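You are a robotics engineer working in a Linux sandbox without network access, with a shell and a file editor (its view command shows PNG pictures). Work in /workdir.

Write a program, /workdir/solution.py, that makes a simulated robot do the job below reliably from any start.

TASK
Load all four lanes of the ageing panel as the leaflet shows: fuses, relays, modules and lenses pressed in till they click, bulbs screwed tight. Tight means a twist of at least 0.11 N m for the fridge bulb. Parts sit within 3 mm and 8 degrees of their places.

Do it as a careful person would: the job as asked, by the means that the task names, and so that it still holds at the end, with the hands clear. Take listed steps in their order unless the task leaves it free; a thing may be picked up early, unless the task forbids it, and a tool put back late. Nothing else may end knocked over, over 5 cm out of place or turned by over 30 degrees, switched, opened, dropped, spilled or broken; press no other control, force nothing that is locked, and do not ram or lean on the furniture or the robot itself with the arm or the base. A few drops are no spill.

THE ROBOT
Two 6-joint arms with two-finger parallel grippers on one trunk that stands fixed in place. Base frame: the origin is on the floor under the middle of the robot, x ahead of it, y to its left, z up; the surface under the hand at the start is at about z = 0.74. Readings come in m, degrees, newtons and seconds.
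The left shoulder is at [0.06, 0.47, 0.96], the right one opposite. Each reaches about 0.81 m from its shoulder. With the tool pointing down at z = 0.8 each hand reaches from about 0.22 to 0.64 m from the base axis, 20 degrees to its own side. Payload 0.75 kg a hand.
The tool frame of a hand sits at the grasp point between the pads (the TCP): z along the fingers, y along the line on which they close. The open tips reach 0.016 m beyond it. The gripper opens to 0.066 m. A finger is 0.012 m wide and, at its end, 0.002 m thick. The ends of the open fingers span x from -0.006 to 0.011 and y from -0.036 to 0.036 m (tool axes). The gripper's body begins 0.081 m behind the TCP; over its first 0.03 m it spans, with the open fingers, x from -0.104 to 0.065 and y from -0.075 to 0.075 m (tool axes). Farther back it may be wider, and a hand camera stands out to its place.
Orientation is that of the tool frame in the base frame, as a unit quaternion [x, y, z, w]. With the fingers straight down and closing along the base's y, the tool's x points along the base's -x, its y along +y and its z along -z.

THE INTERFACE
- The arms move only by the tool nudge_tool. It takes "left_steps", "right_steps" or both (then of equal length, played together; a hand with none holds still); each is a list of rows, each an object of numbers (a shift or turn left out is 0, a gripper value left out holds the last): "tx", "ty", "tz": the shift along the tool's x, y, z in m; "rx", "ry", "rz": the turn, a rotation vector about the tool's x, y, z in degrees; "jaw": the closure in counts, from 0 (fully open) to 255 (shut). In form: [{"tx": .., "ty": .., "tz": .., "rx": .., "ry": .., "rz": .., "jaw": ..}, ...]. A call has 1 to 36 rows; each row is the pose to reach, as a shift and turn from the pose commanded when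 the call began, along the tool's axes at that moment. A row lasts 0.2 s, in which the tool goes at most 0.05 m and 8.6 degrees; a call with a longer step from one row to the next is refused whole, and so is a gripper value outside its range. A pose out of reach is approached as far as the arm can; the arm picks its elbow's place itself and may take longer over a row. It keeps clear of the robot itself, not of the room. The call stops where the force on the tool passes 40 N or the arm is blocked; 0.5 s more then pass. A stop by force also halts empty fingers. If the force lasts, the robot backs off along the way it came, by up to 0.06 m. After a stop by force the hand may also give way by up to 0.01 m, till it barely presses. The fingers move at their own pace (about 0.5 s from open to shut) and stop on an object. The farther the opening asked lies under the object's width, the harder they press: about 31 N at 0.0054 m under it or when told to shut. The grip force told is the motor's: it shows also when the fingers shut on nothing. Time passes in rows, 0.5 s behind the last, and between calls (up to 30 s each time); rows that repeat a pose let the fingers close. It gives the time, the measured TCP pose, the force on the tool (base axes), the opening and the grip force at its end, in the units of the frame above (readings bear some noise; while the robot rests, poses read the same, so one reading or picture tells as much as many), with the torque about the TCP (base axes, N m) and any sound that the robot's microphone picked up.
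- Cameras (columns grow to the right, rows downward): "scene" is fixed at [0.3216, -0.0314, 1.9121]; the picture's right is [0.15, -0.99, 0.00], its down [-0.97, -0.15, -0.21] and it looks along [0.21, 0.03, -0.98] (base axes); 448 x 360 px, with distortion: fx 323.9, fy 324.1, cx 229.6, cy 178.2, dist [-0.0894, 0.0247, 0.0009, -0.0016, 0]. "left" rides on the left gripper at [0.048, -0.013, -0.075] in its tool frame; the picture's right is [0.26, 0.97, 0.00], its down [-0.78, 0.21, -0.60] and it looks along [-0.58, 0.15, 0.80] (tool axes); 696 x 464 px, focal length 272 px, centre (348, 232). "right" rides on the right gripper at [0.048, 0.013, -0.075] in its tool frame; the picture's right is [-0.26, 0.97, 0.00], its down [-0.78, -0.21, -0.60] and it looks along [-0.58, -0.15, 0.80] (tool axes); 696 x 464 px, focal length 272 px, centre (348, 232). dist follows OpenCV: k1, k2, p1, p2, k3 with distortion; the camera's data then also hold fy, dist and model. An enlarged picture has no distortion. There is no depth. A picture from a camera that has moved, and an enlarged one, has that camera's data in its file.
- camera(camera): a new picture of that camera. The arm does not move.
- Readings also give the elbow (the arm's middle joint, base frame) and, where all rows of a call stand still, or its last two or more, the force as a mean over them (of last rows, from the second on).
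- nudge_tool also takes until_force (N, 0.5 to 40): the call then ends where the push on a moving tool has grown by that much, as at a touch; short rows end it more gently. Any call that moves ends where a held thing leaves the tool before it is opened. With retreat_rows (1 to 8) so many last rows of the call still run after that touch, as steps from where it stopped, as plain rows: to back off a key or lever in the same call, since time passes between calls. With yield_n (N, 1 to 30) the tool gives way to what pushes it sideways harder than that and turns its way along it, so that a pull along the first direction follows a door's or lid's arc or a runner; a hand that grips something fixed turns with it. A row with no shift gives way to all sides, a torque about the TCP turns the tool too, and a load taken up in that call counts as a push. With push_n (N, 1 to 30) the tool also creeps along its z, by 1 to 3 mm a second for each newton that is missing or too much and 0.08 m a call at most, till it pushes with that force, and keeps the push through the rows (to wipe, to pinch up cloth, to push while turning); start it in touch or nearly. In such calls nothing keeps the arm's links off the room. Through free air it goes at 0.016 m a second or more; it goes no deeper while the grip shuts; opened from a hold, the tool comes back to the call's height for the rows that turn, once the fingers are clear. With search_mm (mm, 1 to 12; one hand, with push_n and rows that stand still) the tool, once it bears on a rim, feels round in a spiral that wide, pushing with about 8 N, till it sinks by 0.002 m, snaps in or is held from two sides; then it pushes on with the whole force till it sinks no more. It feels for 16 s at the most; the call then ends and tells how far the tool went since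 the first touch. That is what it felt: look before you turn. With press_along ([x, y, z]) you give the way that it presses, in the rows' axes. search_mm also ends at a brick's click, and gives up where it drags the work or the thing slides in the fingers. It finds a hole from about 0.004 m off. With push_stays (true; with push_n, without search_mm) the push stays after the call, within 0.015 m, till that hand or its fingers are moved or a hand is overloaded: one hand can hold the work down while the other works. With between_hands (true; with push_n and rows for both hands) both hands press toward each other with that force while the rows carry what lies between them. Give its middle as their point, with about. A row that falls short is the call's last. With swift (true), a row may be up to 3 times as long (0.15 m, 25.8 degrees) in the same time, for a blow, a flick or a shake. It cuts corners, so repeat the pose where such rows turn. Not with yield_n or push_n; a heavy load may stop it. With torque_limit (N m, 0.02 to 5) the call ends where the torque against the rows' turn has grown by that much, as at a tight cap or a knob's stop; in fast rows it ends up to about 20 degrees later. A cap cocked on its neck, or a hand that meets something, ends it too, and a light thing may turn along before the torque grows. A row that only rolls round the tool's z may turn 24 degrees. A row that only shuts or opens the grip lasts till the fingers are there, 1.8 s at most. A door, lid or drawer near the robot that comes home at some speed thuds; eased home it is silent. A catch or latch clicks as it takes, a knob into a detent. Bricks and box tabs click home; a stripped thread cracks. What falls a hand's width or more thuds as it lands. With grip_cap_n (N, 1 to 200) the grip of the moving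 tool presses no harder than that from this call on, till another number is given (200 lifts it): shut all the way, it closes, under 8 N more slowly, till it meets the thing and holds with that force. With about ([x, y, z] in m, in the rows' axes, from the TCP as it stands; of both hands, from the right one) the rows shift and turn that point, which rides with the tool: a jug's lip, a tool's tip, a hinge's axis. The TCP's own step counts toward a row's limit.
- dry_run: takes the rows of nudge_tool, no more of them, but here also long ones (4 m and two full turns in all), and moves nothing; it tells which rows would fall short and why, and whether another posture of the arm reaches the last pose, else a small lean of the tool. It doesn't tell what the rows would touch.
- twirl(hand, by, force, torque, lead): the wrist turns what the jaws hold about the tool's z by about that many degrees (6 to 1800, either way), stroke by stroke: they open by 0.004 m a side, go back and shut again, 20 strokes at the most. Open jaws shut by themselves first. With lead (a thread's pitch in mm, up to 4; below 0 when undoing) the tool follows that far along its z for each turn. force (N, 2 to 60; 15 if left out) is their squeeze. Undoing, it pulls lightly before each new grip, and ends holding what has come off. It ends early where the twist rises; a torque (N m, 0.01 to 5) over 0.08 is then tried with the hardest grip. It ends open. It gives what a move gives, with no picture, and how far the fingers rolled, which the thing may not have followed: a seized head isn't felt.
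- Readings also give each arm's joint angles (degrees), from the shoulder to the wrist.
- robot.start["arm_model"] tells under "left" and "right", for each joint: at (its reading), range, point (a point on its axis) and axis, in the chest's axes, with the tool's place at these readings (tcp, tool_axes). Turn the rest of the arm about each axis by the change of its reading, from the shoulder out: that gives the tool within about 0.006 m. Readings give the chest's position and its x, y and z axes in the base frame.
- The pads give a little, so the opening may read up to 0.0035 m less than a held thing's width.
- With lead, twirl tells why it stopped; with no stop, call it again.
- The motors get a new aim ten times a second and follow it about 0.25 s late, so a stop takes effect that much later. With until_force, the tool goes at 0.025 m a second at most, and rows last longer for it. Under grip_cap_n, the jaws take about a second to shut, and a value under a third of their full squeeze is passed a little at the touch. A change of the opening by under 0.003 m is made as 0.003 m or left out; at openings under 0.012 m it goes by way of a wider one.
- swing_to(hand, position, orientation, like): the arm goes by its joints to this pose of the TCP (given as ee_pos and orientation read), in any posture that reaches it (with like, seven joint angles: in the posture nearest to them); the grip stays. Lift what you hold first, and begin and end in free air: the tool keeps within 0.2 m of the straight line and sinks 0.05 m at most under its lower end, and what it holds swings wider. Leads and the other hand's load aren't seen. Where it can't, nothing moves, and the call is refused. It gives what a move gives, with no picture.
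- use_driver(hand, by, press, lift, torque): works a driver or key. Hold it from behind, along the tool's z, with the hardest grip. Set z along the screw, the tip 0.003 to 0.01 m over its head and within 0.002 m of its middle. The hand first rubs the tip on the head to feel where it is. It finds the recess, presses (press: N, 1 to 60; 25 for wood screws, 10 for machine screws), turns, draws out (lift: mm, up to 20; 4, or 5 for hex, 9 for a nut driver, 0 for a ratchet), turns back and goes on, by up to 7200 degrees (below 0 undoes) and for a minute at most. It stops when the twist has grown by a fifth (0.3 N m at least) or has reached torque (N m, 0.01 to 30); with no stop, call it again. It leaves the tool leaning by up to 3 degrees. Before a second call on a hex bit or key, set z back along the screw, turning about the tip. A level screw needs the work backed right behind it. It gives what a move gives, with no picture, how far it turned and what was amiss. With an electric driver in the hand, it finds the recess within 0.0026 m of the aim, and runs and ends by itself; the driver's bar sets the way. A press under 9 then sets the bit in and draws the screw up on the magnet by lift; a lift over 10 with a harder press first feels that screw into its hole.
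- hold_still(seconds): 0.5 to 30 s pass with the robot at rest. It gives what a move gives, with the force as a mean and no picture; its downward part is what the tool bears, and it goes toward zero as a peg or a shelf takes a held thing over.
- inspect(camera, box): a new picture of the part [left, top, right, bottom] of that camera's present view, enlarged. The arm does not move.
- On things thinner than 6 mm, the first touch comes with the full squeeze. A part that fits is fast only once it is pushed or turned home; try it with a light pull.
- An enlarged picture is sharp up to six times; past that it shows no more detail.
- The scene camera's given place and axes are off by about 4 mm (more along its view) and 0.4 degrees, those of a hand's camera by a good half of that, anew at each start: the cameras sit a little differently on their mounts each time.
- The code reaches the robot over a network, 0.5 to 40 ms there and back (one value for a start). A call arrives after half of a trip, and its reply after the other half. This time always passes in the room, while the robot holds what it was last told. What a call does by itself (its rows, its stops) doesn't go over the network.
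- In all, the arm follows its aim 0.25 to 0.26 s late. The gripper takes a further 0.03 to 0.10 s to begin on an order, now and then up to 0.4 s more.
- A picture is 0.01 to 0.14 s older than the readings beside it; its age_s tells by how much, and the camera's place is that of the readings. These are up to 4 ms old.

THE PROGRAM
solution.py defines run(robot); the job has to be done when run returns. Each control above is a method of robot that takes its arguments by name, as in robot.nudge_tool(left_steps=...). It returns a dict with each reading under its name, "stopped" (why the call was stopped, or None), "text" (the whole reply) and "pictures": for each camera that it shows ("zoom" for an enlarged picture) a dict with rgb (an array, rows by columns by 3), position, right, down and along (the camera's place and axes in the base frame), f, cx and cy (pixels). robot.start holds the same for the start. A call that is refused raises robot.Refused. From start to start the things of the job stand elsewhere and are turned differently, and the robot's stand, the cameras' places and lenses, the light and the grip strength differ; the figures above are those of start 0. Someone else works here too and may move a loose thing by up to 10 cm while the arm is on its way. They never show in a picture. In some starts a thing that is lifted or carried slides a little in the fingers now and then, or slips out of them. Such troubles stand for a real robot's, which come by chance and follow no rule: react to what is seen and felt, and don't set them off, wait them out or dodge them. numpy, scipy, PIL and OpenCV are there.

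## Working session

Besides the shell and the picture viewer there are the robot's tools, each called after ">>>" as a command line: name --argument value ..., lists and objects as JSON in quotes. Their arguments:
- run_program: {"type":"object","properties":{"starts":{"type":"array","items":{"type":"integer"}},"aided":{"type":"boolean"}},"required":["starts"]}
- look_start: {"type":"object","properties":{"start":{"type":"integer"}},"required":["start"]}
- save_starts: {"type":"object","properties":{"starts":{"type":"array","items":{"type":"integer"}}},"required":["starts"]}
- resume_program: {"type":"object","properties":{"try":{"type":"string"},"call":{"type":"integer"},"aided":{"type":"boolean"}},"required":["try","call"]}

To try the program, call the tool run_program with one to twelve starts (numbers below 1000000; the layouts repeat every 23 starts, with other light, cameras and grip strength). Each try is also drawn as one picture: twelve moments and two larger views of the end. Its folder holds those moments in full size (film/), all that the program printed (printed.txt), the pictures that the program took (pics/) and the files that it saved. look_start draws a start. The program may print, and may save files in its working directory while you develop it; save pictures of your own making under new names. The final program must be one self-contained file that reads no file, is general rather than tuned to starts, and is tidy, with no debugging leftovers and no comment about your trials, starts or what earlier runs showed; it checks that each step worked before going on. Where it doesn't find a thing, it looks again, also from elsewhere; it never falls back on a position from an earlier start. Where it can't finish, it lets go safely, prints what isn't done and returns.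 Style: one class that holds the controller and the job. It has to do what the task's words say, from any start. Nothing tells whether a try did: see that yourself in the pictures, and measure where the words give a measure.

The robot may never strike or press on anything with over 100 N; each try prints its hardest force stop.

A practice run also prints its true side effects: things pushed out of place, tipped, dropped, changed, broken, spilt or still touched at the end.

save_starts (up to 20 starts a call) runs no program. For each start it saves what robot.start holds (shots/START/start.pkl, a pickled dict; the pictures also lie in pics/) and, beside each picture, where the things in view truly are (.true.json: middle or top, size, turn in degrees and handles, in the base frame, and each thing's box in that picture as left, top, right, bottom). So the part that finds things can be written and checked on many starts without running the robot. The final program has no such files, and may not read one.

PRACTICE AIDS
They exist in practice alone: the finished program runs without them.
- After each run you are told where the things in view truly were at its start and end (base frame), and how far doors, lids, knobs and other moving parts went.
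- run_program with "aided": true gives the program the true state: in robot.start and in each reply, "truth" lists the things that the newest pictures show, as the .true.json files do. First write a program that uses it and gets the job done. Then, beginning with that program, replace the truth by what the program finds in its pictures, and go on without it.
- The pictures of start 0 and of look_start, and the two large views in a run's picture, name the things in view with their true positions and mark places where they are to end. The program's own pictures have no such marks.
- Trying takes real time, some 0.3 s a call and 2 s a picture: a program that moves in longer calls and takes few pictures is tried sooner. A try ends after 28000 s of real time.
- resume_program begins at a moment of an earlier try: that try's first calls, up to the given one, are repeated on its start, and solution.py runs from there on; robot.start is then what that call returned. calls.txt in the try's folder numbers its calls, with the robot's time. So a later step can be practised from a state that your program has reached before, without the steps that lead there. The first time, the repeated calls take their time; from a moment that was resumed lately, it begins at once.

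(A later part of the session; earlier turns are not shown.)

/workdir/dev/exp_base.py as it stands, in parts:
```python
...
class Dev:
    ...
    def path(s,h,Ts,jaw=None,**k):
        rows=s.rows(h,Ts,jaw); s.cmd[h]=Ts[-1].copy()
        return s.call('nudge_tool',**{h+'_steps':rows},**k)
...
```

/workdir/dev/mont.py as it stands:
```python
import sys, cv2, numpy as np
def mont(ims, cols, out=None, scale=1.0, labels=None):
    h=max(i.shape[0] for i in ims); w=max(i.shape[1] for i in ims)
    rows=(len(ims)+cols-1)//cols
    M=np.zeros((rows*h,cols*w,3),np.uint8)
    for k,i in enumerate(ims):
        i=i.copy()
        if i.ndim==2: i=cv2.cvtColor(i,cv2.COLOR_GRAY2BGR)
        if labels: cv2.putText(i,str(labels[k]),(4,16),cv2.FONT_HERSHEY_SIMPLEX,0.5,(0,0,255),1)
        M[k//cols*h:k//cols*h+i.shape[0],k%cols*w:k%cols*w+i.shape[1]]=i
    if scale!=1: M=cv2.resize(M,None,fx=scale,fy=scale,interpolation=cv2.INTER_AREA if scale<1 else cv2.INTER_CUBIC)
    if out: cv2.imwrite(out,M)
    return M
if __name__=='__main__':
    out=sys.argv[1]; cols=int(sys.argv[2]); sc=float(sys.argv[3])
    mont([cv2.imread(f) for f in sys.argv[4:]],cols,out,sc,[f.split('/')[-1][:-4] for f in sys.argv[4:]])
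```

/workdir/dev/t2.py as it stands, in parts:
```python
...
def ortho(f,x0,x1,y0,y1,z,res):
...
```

>>> run_program --starts '[0]' --aided true

```text
start 0: the program ran to its end; ended at 49 s after 59 calls; force stops 0; side effects: none; picture: runs/007_start0/film.png
truly, at the start (base frame, m): banded fuse middle [0.544, 0.303, 0.753], turned 12.0 degrees; banded fuse middle [0.556, 0.247, 0.753], turned 12.0 degrees; banded fuse middle [0.567, 0.192, 0.753], turned 12.0 degrees; banded fuse middle [0.579, 0.133, 0.753], turned 12.0 degrees; blue relay middle [0.349, 0.263, 0.758], turned -117.0 degrees; black relay middle [0.361, 0.069, 0.758], turned -86.0 degrees; black relay middle [0.352, 0.02, 0.758], turned -123.0 degrees; blue relay middle [0.471, 0.199, 0.758], turned -109.0 degrees; chip module middle [0.446, -0.334, 0.746], turned -121.0 degrees; chip module middle [0.511, -0.371, 0.746], turned -100.0 degrees; chip module middle [0.393, -0.405, 0.746], turned -88.0 degrees; chip module middle [0.421, -0.515, 0.746], turned -80.0 degrees; clear lens middle [0.584, -0.338, 0.751], turned -86.0 degrees; orange lens middle [0.683, -0.37, 0.751], turned -106.0 degrees; clear lens middle [0.587, -0.444, 0.751], turned -91.0 degrees; orange lens middle [0.662, -0.528, 0.751], turned -76.0 degrees
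truly, at the end (base frame, m): banded fuse middle [0.544, 0.303, 0.753], turned 12.0 degrees; banded fuse middle [0.556, 0.247, 0.753], turned 12.0 degrees; banded fuse middle [0.567, 0.192, 0.753], turned 12.0 degrees; banded fuse middle [0.579, 0.133, 0.753], turned 12.0 degrees; blue relay middle [0.349, 0.263, 0.758], turned -117.0 degrees; black relay middle [0.361, 0.069, 0.758], turned -86.0 degrees; black relay middle [0.352, 0.02, 0.758], turned -123.0 degrees; blue relay middle [0.471, 0.199, 0.758], turned -109.0 degrees; chip module middle [0.446, -0.334, 0.746], turned -121.0 degrees; chip module middle [0.511, -0.371, 0.746], turned -100.0 degrees; chip module middle [0.393, -0.405, 0.746], turned -88.0 degrees; clear lens middle [0.584, -0.338, 0.751], turned -86.0 degrees; orange lens middle [0.683, -0.37, 0.751], turned -106.0 degrees; clear lens middle [0.587, -0.444, 0.751], turned -91.0 degrees; orange lens middle [0.662, -0.528, 0.751], turned -76.0 degrees; fridge bulb middle [0.667, 0.33, 0.776], turned -95.0 degrees
'fridge bulb', 'centre': [0.667, 0.33, 0.776], 'size': [0.025, 0.025, 0.062], 'yaw': -95.0, 'tilt': 0, 'foot_top_z': [0.745, 0.807]}]
[{'name': 'banded fuse', 'centre': [0.544, 0.303, 0.753], 'size': [0.051, 0.014, 0.014], 'yaw': 12.0, 'tilt': 9, 'foot_top_z': [0.745, 0.761]}, {'name': 'banded fuse', 'centre': [0.556, 0.247, 0.753], 'size': [0.051, 0.014, 0.014], 'yaw': 12.0, 'tilt': 9, 'foot_top_z': [0.745, 0.761]}, {'name': 'banded fuse', 'centre': [0.567, 0.192, 0.753], 'size': [0.051, 0.014, 0.014], 'yaw': 12.0, 'tilt': 9, 'foot_top_z': [0.745, 0.761]}, {'name': 'banded fuse', 'centre': [0.579, 0.133, 0.753], 'size': [0.051, 0.014, 0.014], 'yaw': 12.0, 'tilt': 9, 'foot_top_z': [0.745, 0.761]}, {'name': 'black relay', 'centre':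 [0.361, 0.069, 0.758], 'size': [0.028, 0.022, 0.036], 'yaw': -86.0, 'tilt': 0, 'foot_top_z': [0.74, 0.776]}, {'name': 'black relay', 'centre': [0.352, 0.02, 0.758], 'size': [0.028, 0.022, 0.036], 'yaw': -123.0, 'tilt': 0, 'foot_top_z': [0.74, 0.776]}, {'name': 'blue relay', 'centre': [0.471, 0.199, 0.758], 'size': [0.028, 0.022, 0.036], 'yaw': -109.0, 'tilt': 0, 'foot_top_z': [0.74, 0.776]}, {'name': 'chip module', 'centre': [0.446, -0.334, 0.746], 'size': [0.026, 0.044, 0.013], 'yaw': -121.0, 'tilt': 0, 'foot_top_z': [0.74, 0.753]}, {'name': 'chip module', 'centre': [0.511, -0.371, 0.746], 'size': [0.026, 0.044, 0.013], 'yaw': -100.0, 'tilt': 0, 'foot_top_z': [0.74, 0.753]}, {'name': 'chip module', 'centre': [0.393, -0.405, 0.746], 'size': [0.026, 0.044, 0.013], 'yaw': -88.0, 'tilt': 0, 'foot_top_z': [0.74, 0.753]}, {'name': 'chip module', 'centre': [0.421, -0.515, 0.746], 'size': [0.026, 0.044, 0.013], 'yaw': -80.0, 'tilt': 0, 'foot_top_z': [0.74, 0.753]}, {'name': 'clear lens', 'centre': [0.584, -0.338, 0.751], 'size': [0.036, 0.054, 0.023], 'yaw': -86.0, 'tilt': 0, 'foot_top_z': [0.74, 0.763]}, {'name': 'orange lens', 'centre': [0.683, -0.37, 0.751], 'size': [0.036, 0.054, 0.023], 'yaw': -106.0, 'tilt': 0, 'foot_top_z': [0.74, 0.763]}, {'name': 'clear lens', 'centre': [0.587, -0.444, 0.751], 'size': [0.036, 0.054, 0.023], 'yaw': -91.0, 'tilt': 0, 'foot_top_z': [0.74, 0.763]}, {'name': 'orange lens', 'centre': [0.662, -0.528, 0.751], 'size': [0.036, 0.054, 0.023], 'yaw': -76.0, 'tilt': 0, 'foot_top_z': [0.74, 0.763]}, {'name': 'fridge bulb', 'centre': [0.667, 0.33, 0.776], 'size': [0.025, 0.025, 0.062], 'yaw': -95.0, 'tilt': 0, 'foot_top_z': [0.745, 0.807]}]
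0 0.0661 0.0
64 0.049 0.1
128 0.0331 0.0
192 0.0159 0.1
255 0.0 24.1
```

```bash
cd /workdir; d=runs/007_start0/pics; ls $d/*.png | xargs -n1 basename | tr '\n' ' '; python3 dev/mont.py v/a.png 3 1.3 $(ls $d/*zoom.png | head -5);  python3 dev/mont.py v/b.png 3 0.9 $(ls $d/*.png | tail -n +9 | head -12)
```

```text
000_left.png 000_right.png 000_scene.png 003_zoom.png 004_zoom.png 005_zoom.png 006_zoom.png 007_zoom.png 011_right.png 012_zoom.png 013_zoom.png 018_right.png 019_zoom.png 020_zoom.png 025_right.png 026_zoom.png 027_zoom.png 032_right.png 033_zoom.png 034_zoom.png 038_right.png 039_zoom.png 042_right.png 043_zoom.png 046_left.png 047_zoom.png 050_left.png 051_zoom.png 053_left.png 054_zoom.png 058_left.png 060_left.png 062_left.png 065_left.png 067_left.png 
```

View /workdir/v/a.png

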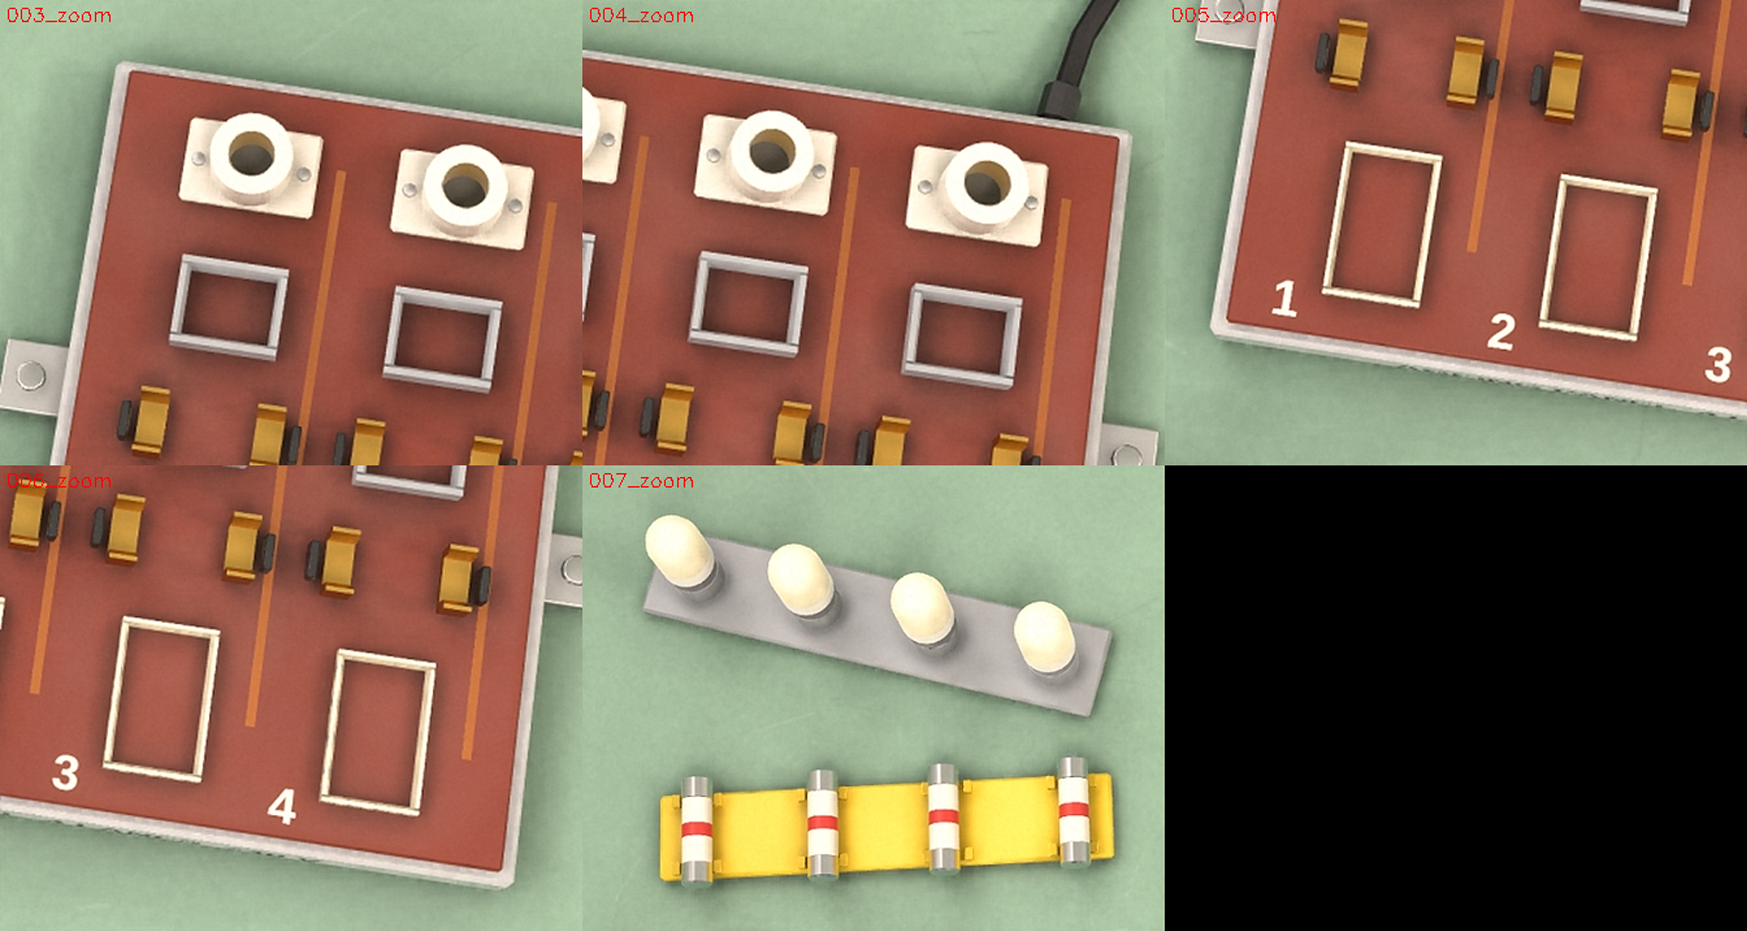

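View /workdir/v/b.png

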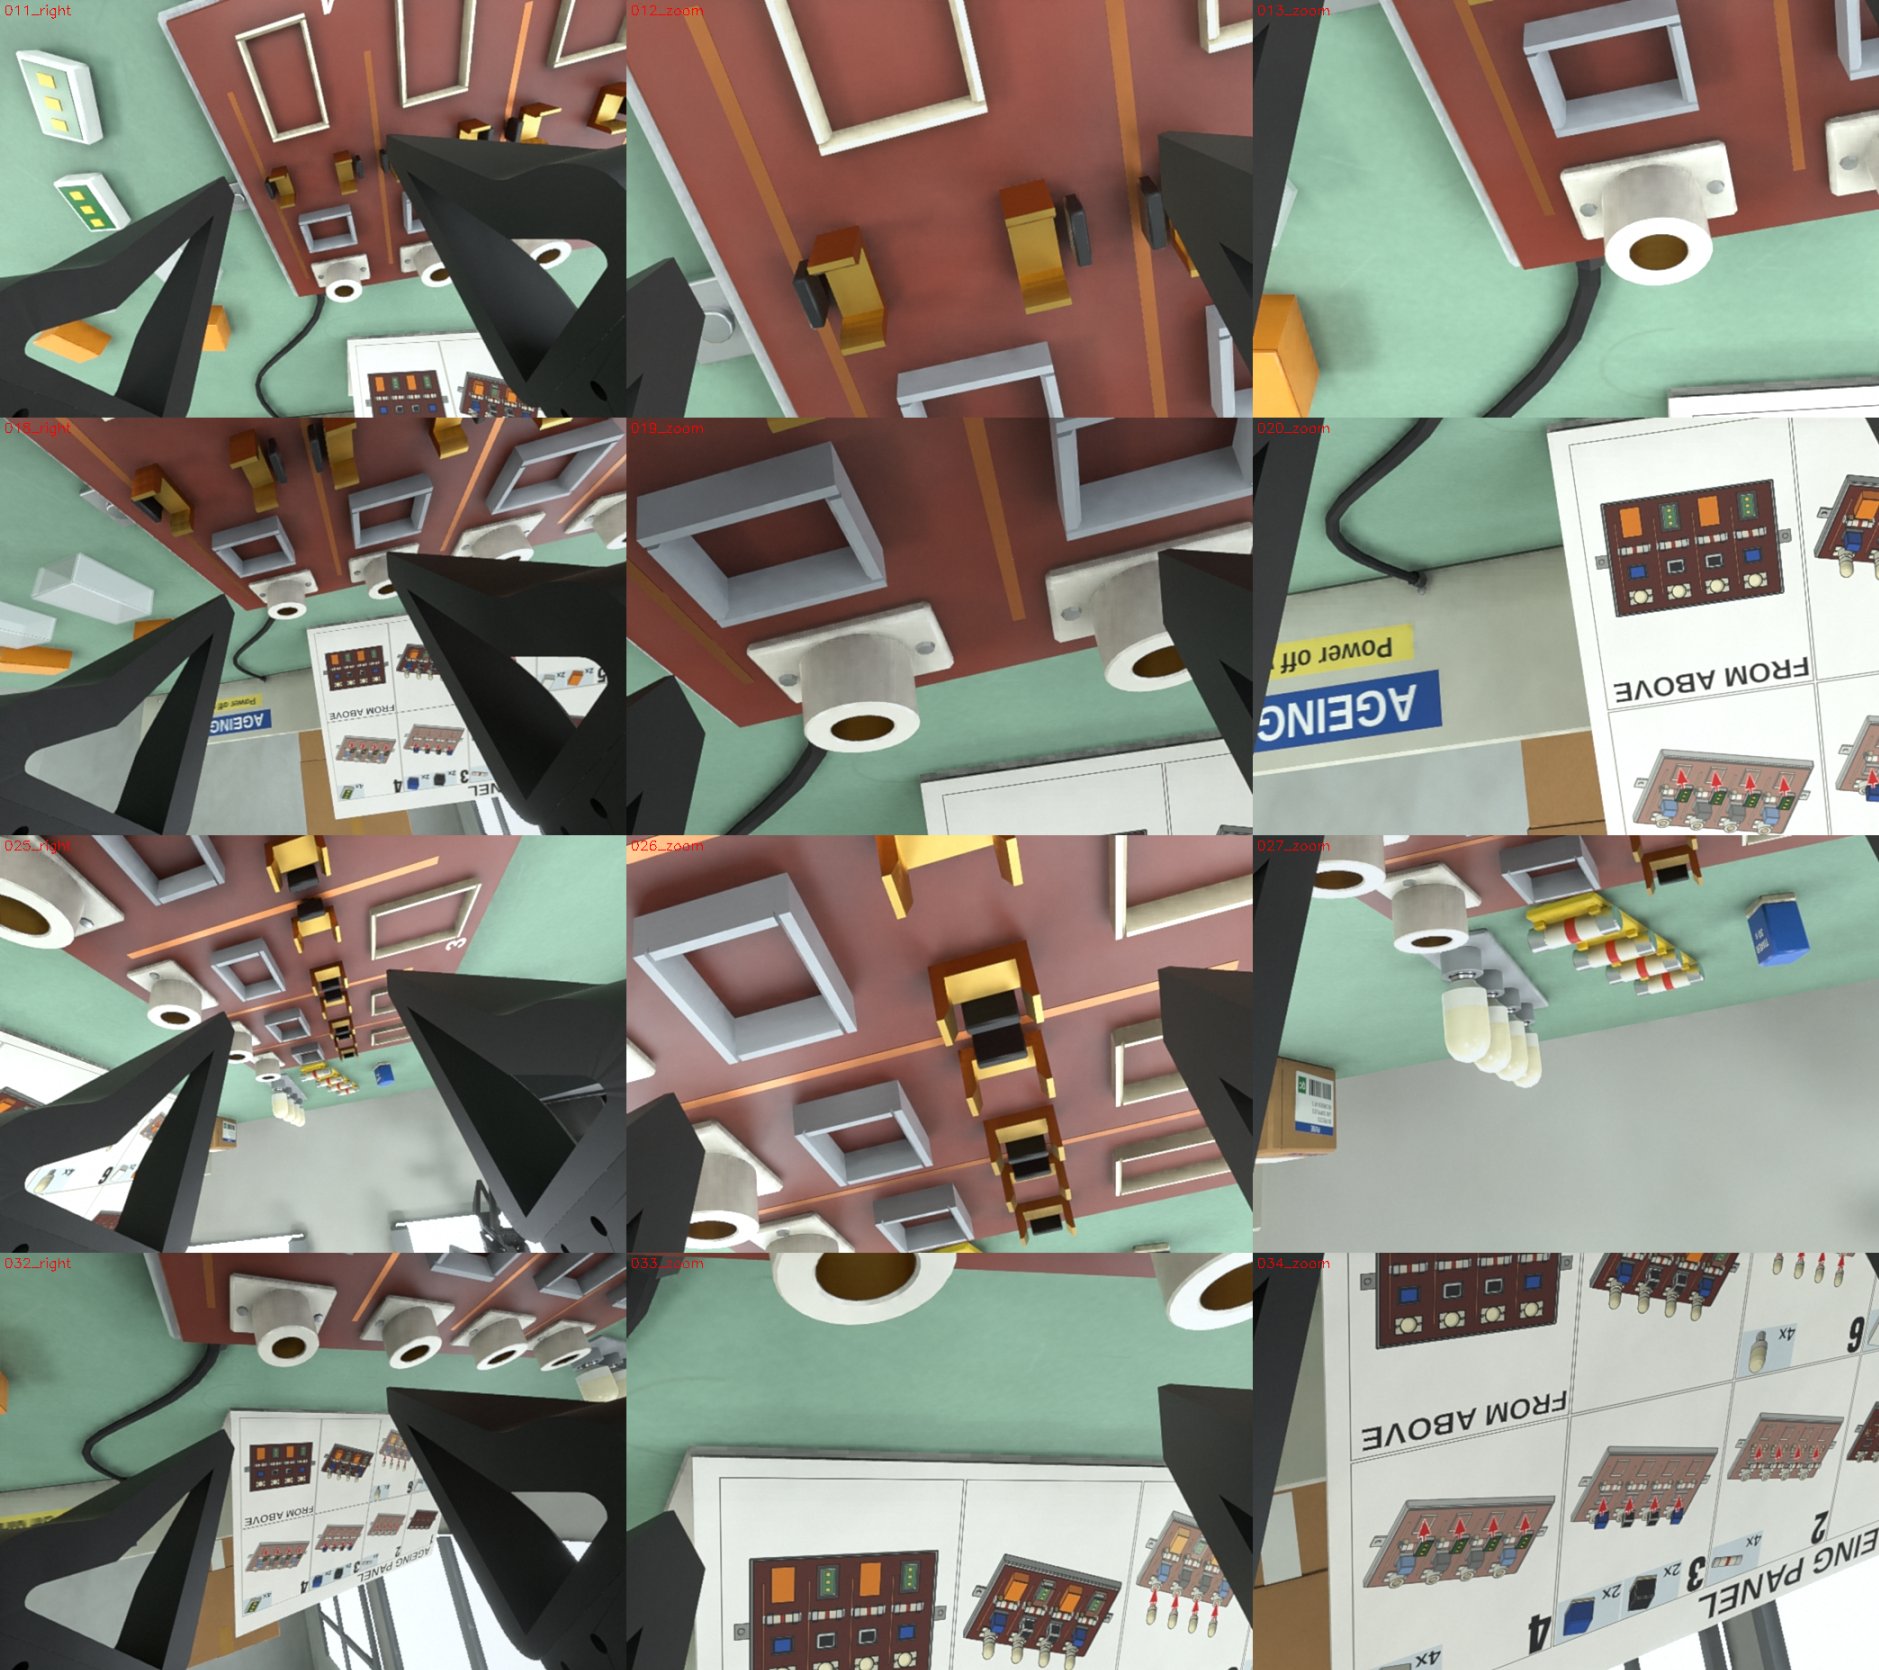

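```bash
cd /workdir; d=runs/007_start0/pics; python3 dev/mont.py v/b.png 3 0.9 $(ls $d/*.png | tail -n +21 | head -10) $d/062_left.png $d/067_left.png
```

```text
(no output)
```

View /workdir/v/b.png

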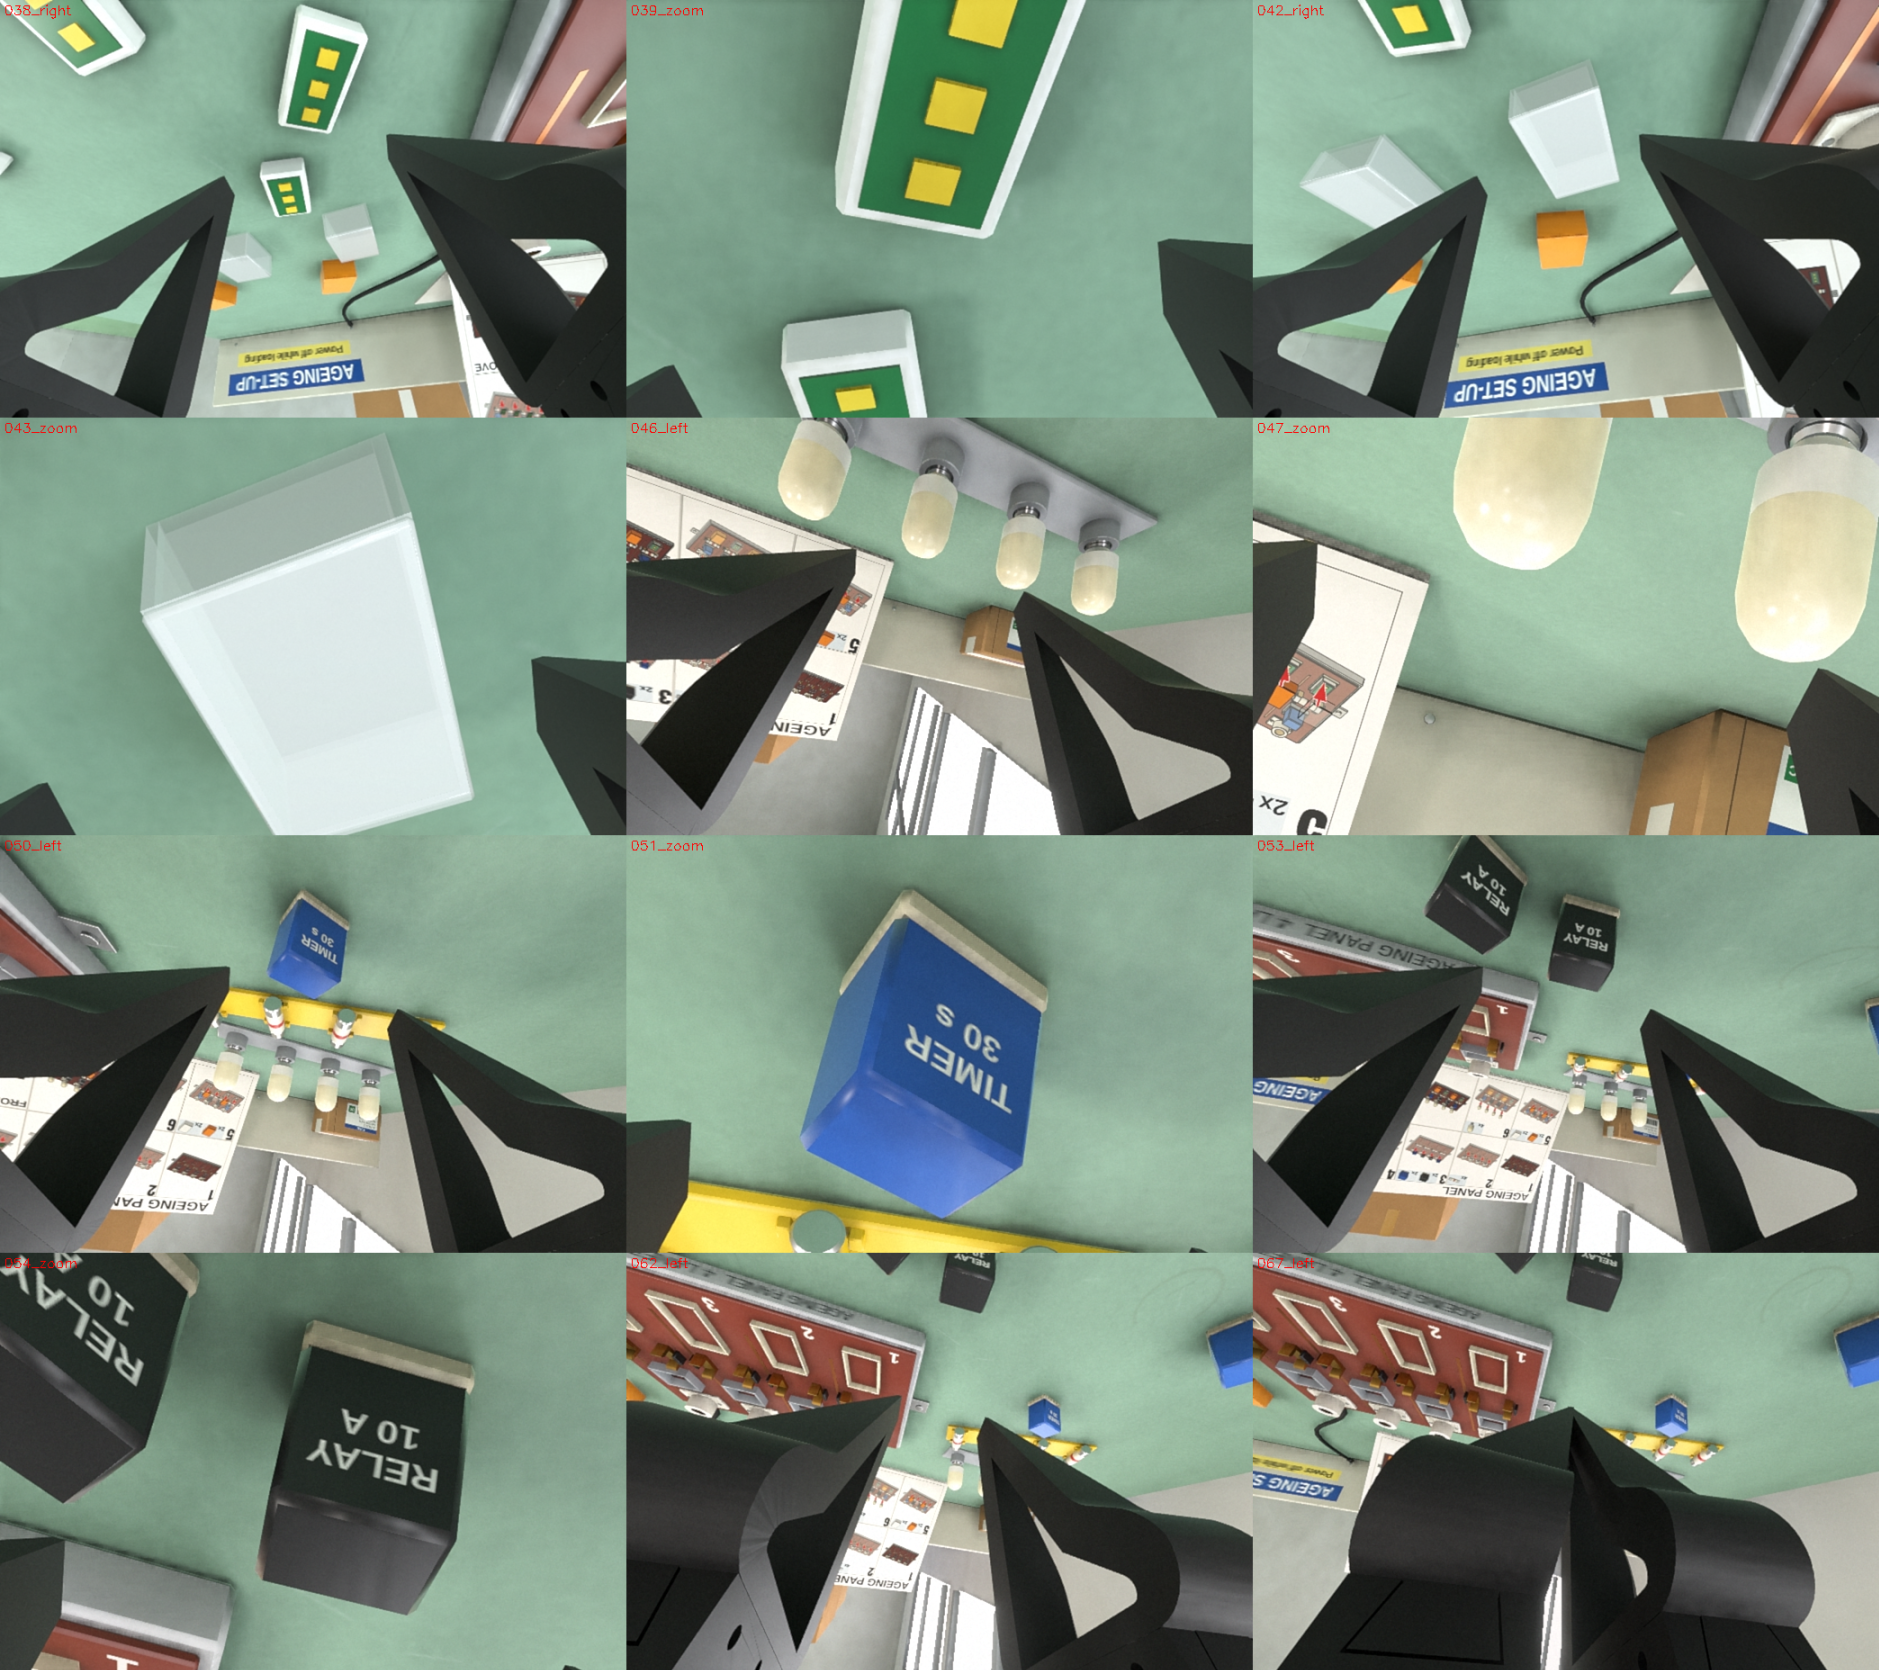

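```bash
cd /workdir; cat > dev/t4.py <<'E'
import sys; sys.path.insert(0,'dev')
from t2 import *
d='runs/007_start0/pics/'
res=0.0002
o=[ortho(d+f'00{k}_zoom.png',0.42,0.66,-0.10,0.08,0.762,res) for k in (3,5)]
m=np.where((o[0].sum(2)>0)[...,None],o[0],o[1])
for x in np.arange(420,661,10):
    v=int((660-x)*5); cv2.line(m,(0,v),(12,v),(255,255,255),1); cv2.putText(m,str(x),(14,v+4),0,0.4,(255,255,255),1)
for y in np.arange(-100,81,10):
    u=int((80-y)*5); cv2.line(m,(u,0),(u,12),(255,255,255),1); cv2.putText(m,str(y),(u-10,24),0,0.4,(255,255,255),1)
cv2.imwrite('v/a.png',m)
E
python3 dev/t4.py; python3 -c "
import cv2
a=cv2.imread('runs/007_start0/pics/026_zoom.png')[100:330,300:500]; b=cv2.imread('runs/007_start0/pics/012_zoom.png')[170:400,380:580]; c=cv2.imread('runs/007_start0/pics/019_zoom.png')[20:250,0:300]
import numpy as np
cv2.imwrite('v/b.png',cv2.resize(np.hstack([a,b,c]),None,fx=2.5,fy=2.5,interpolation=cv2.INTER_CUBIC))"
```

```text
(no output)
```

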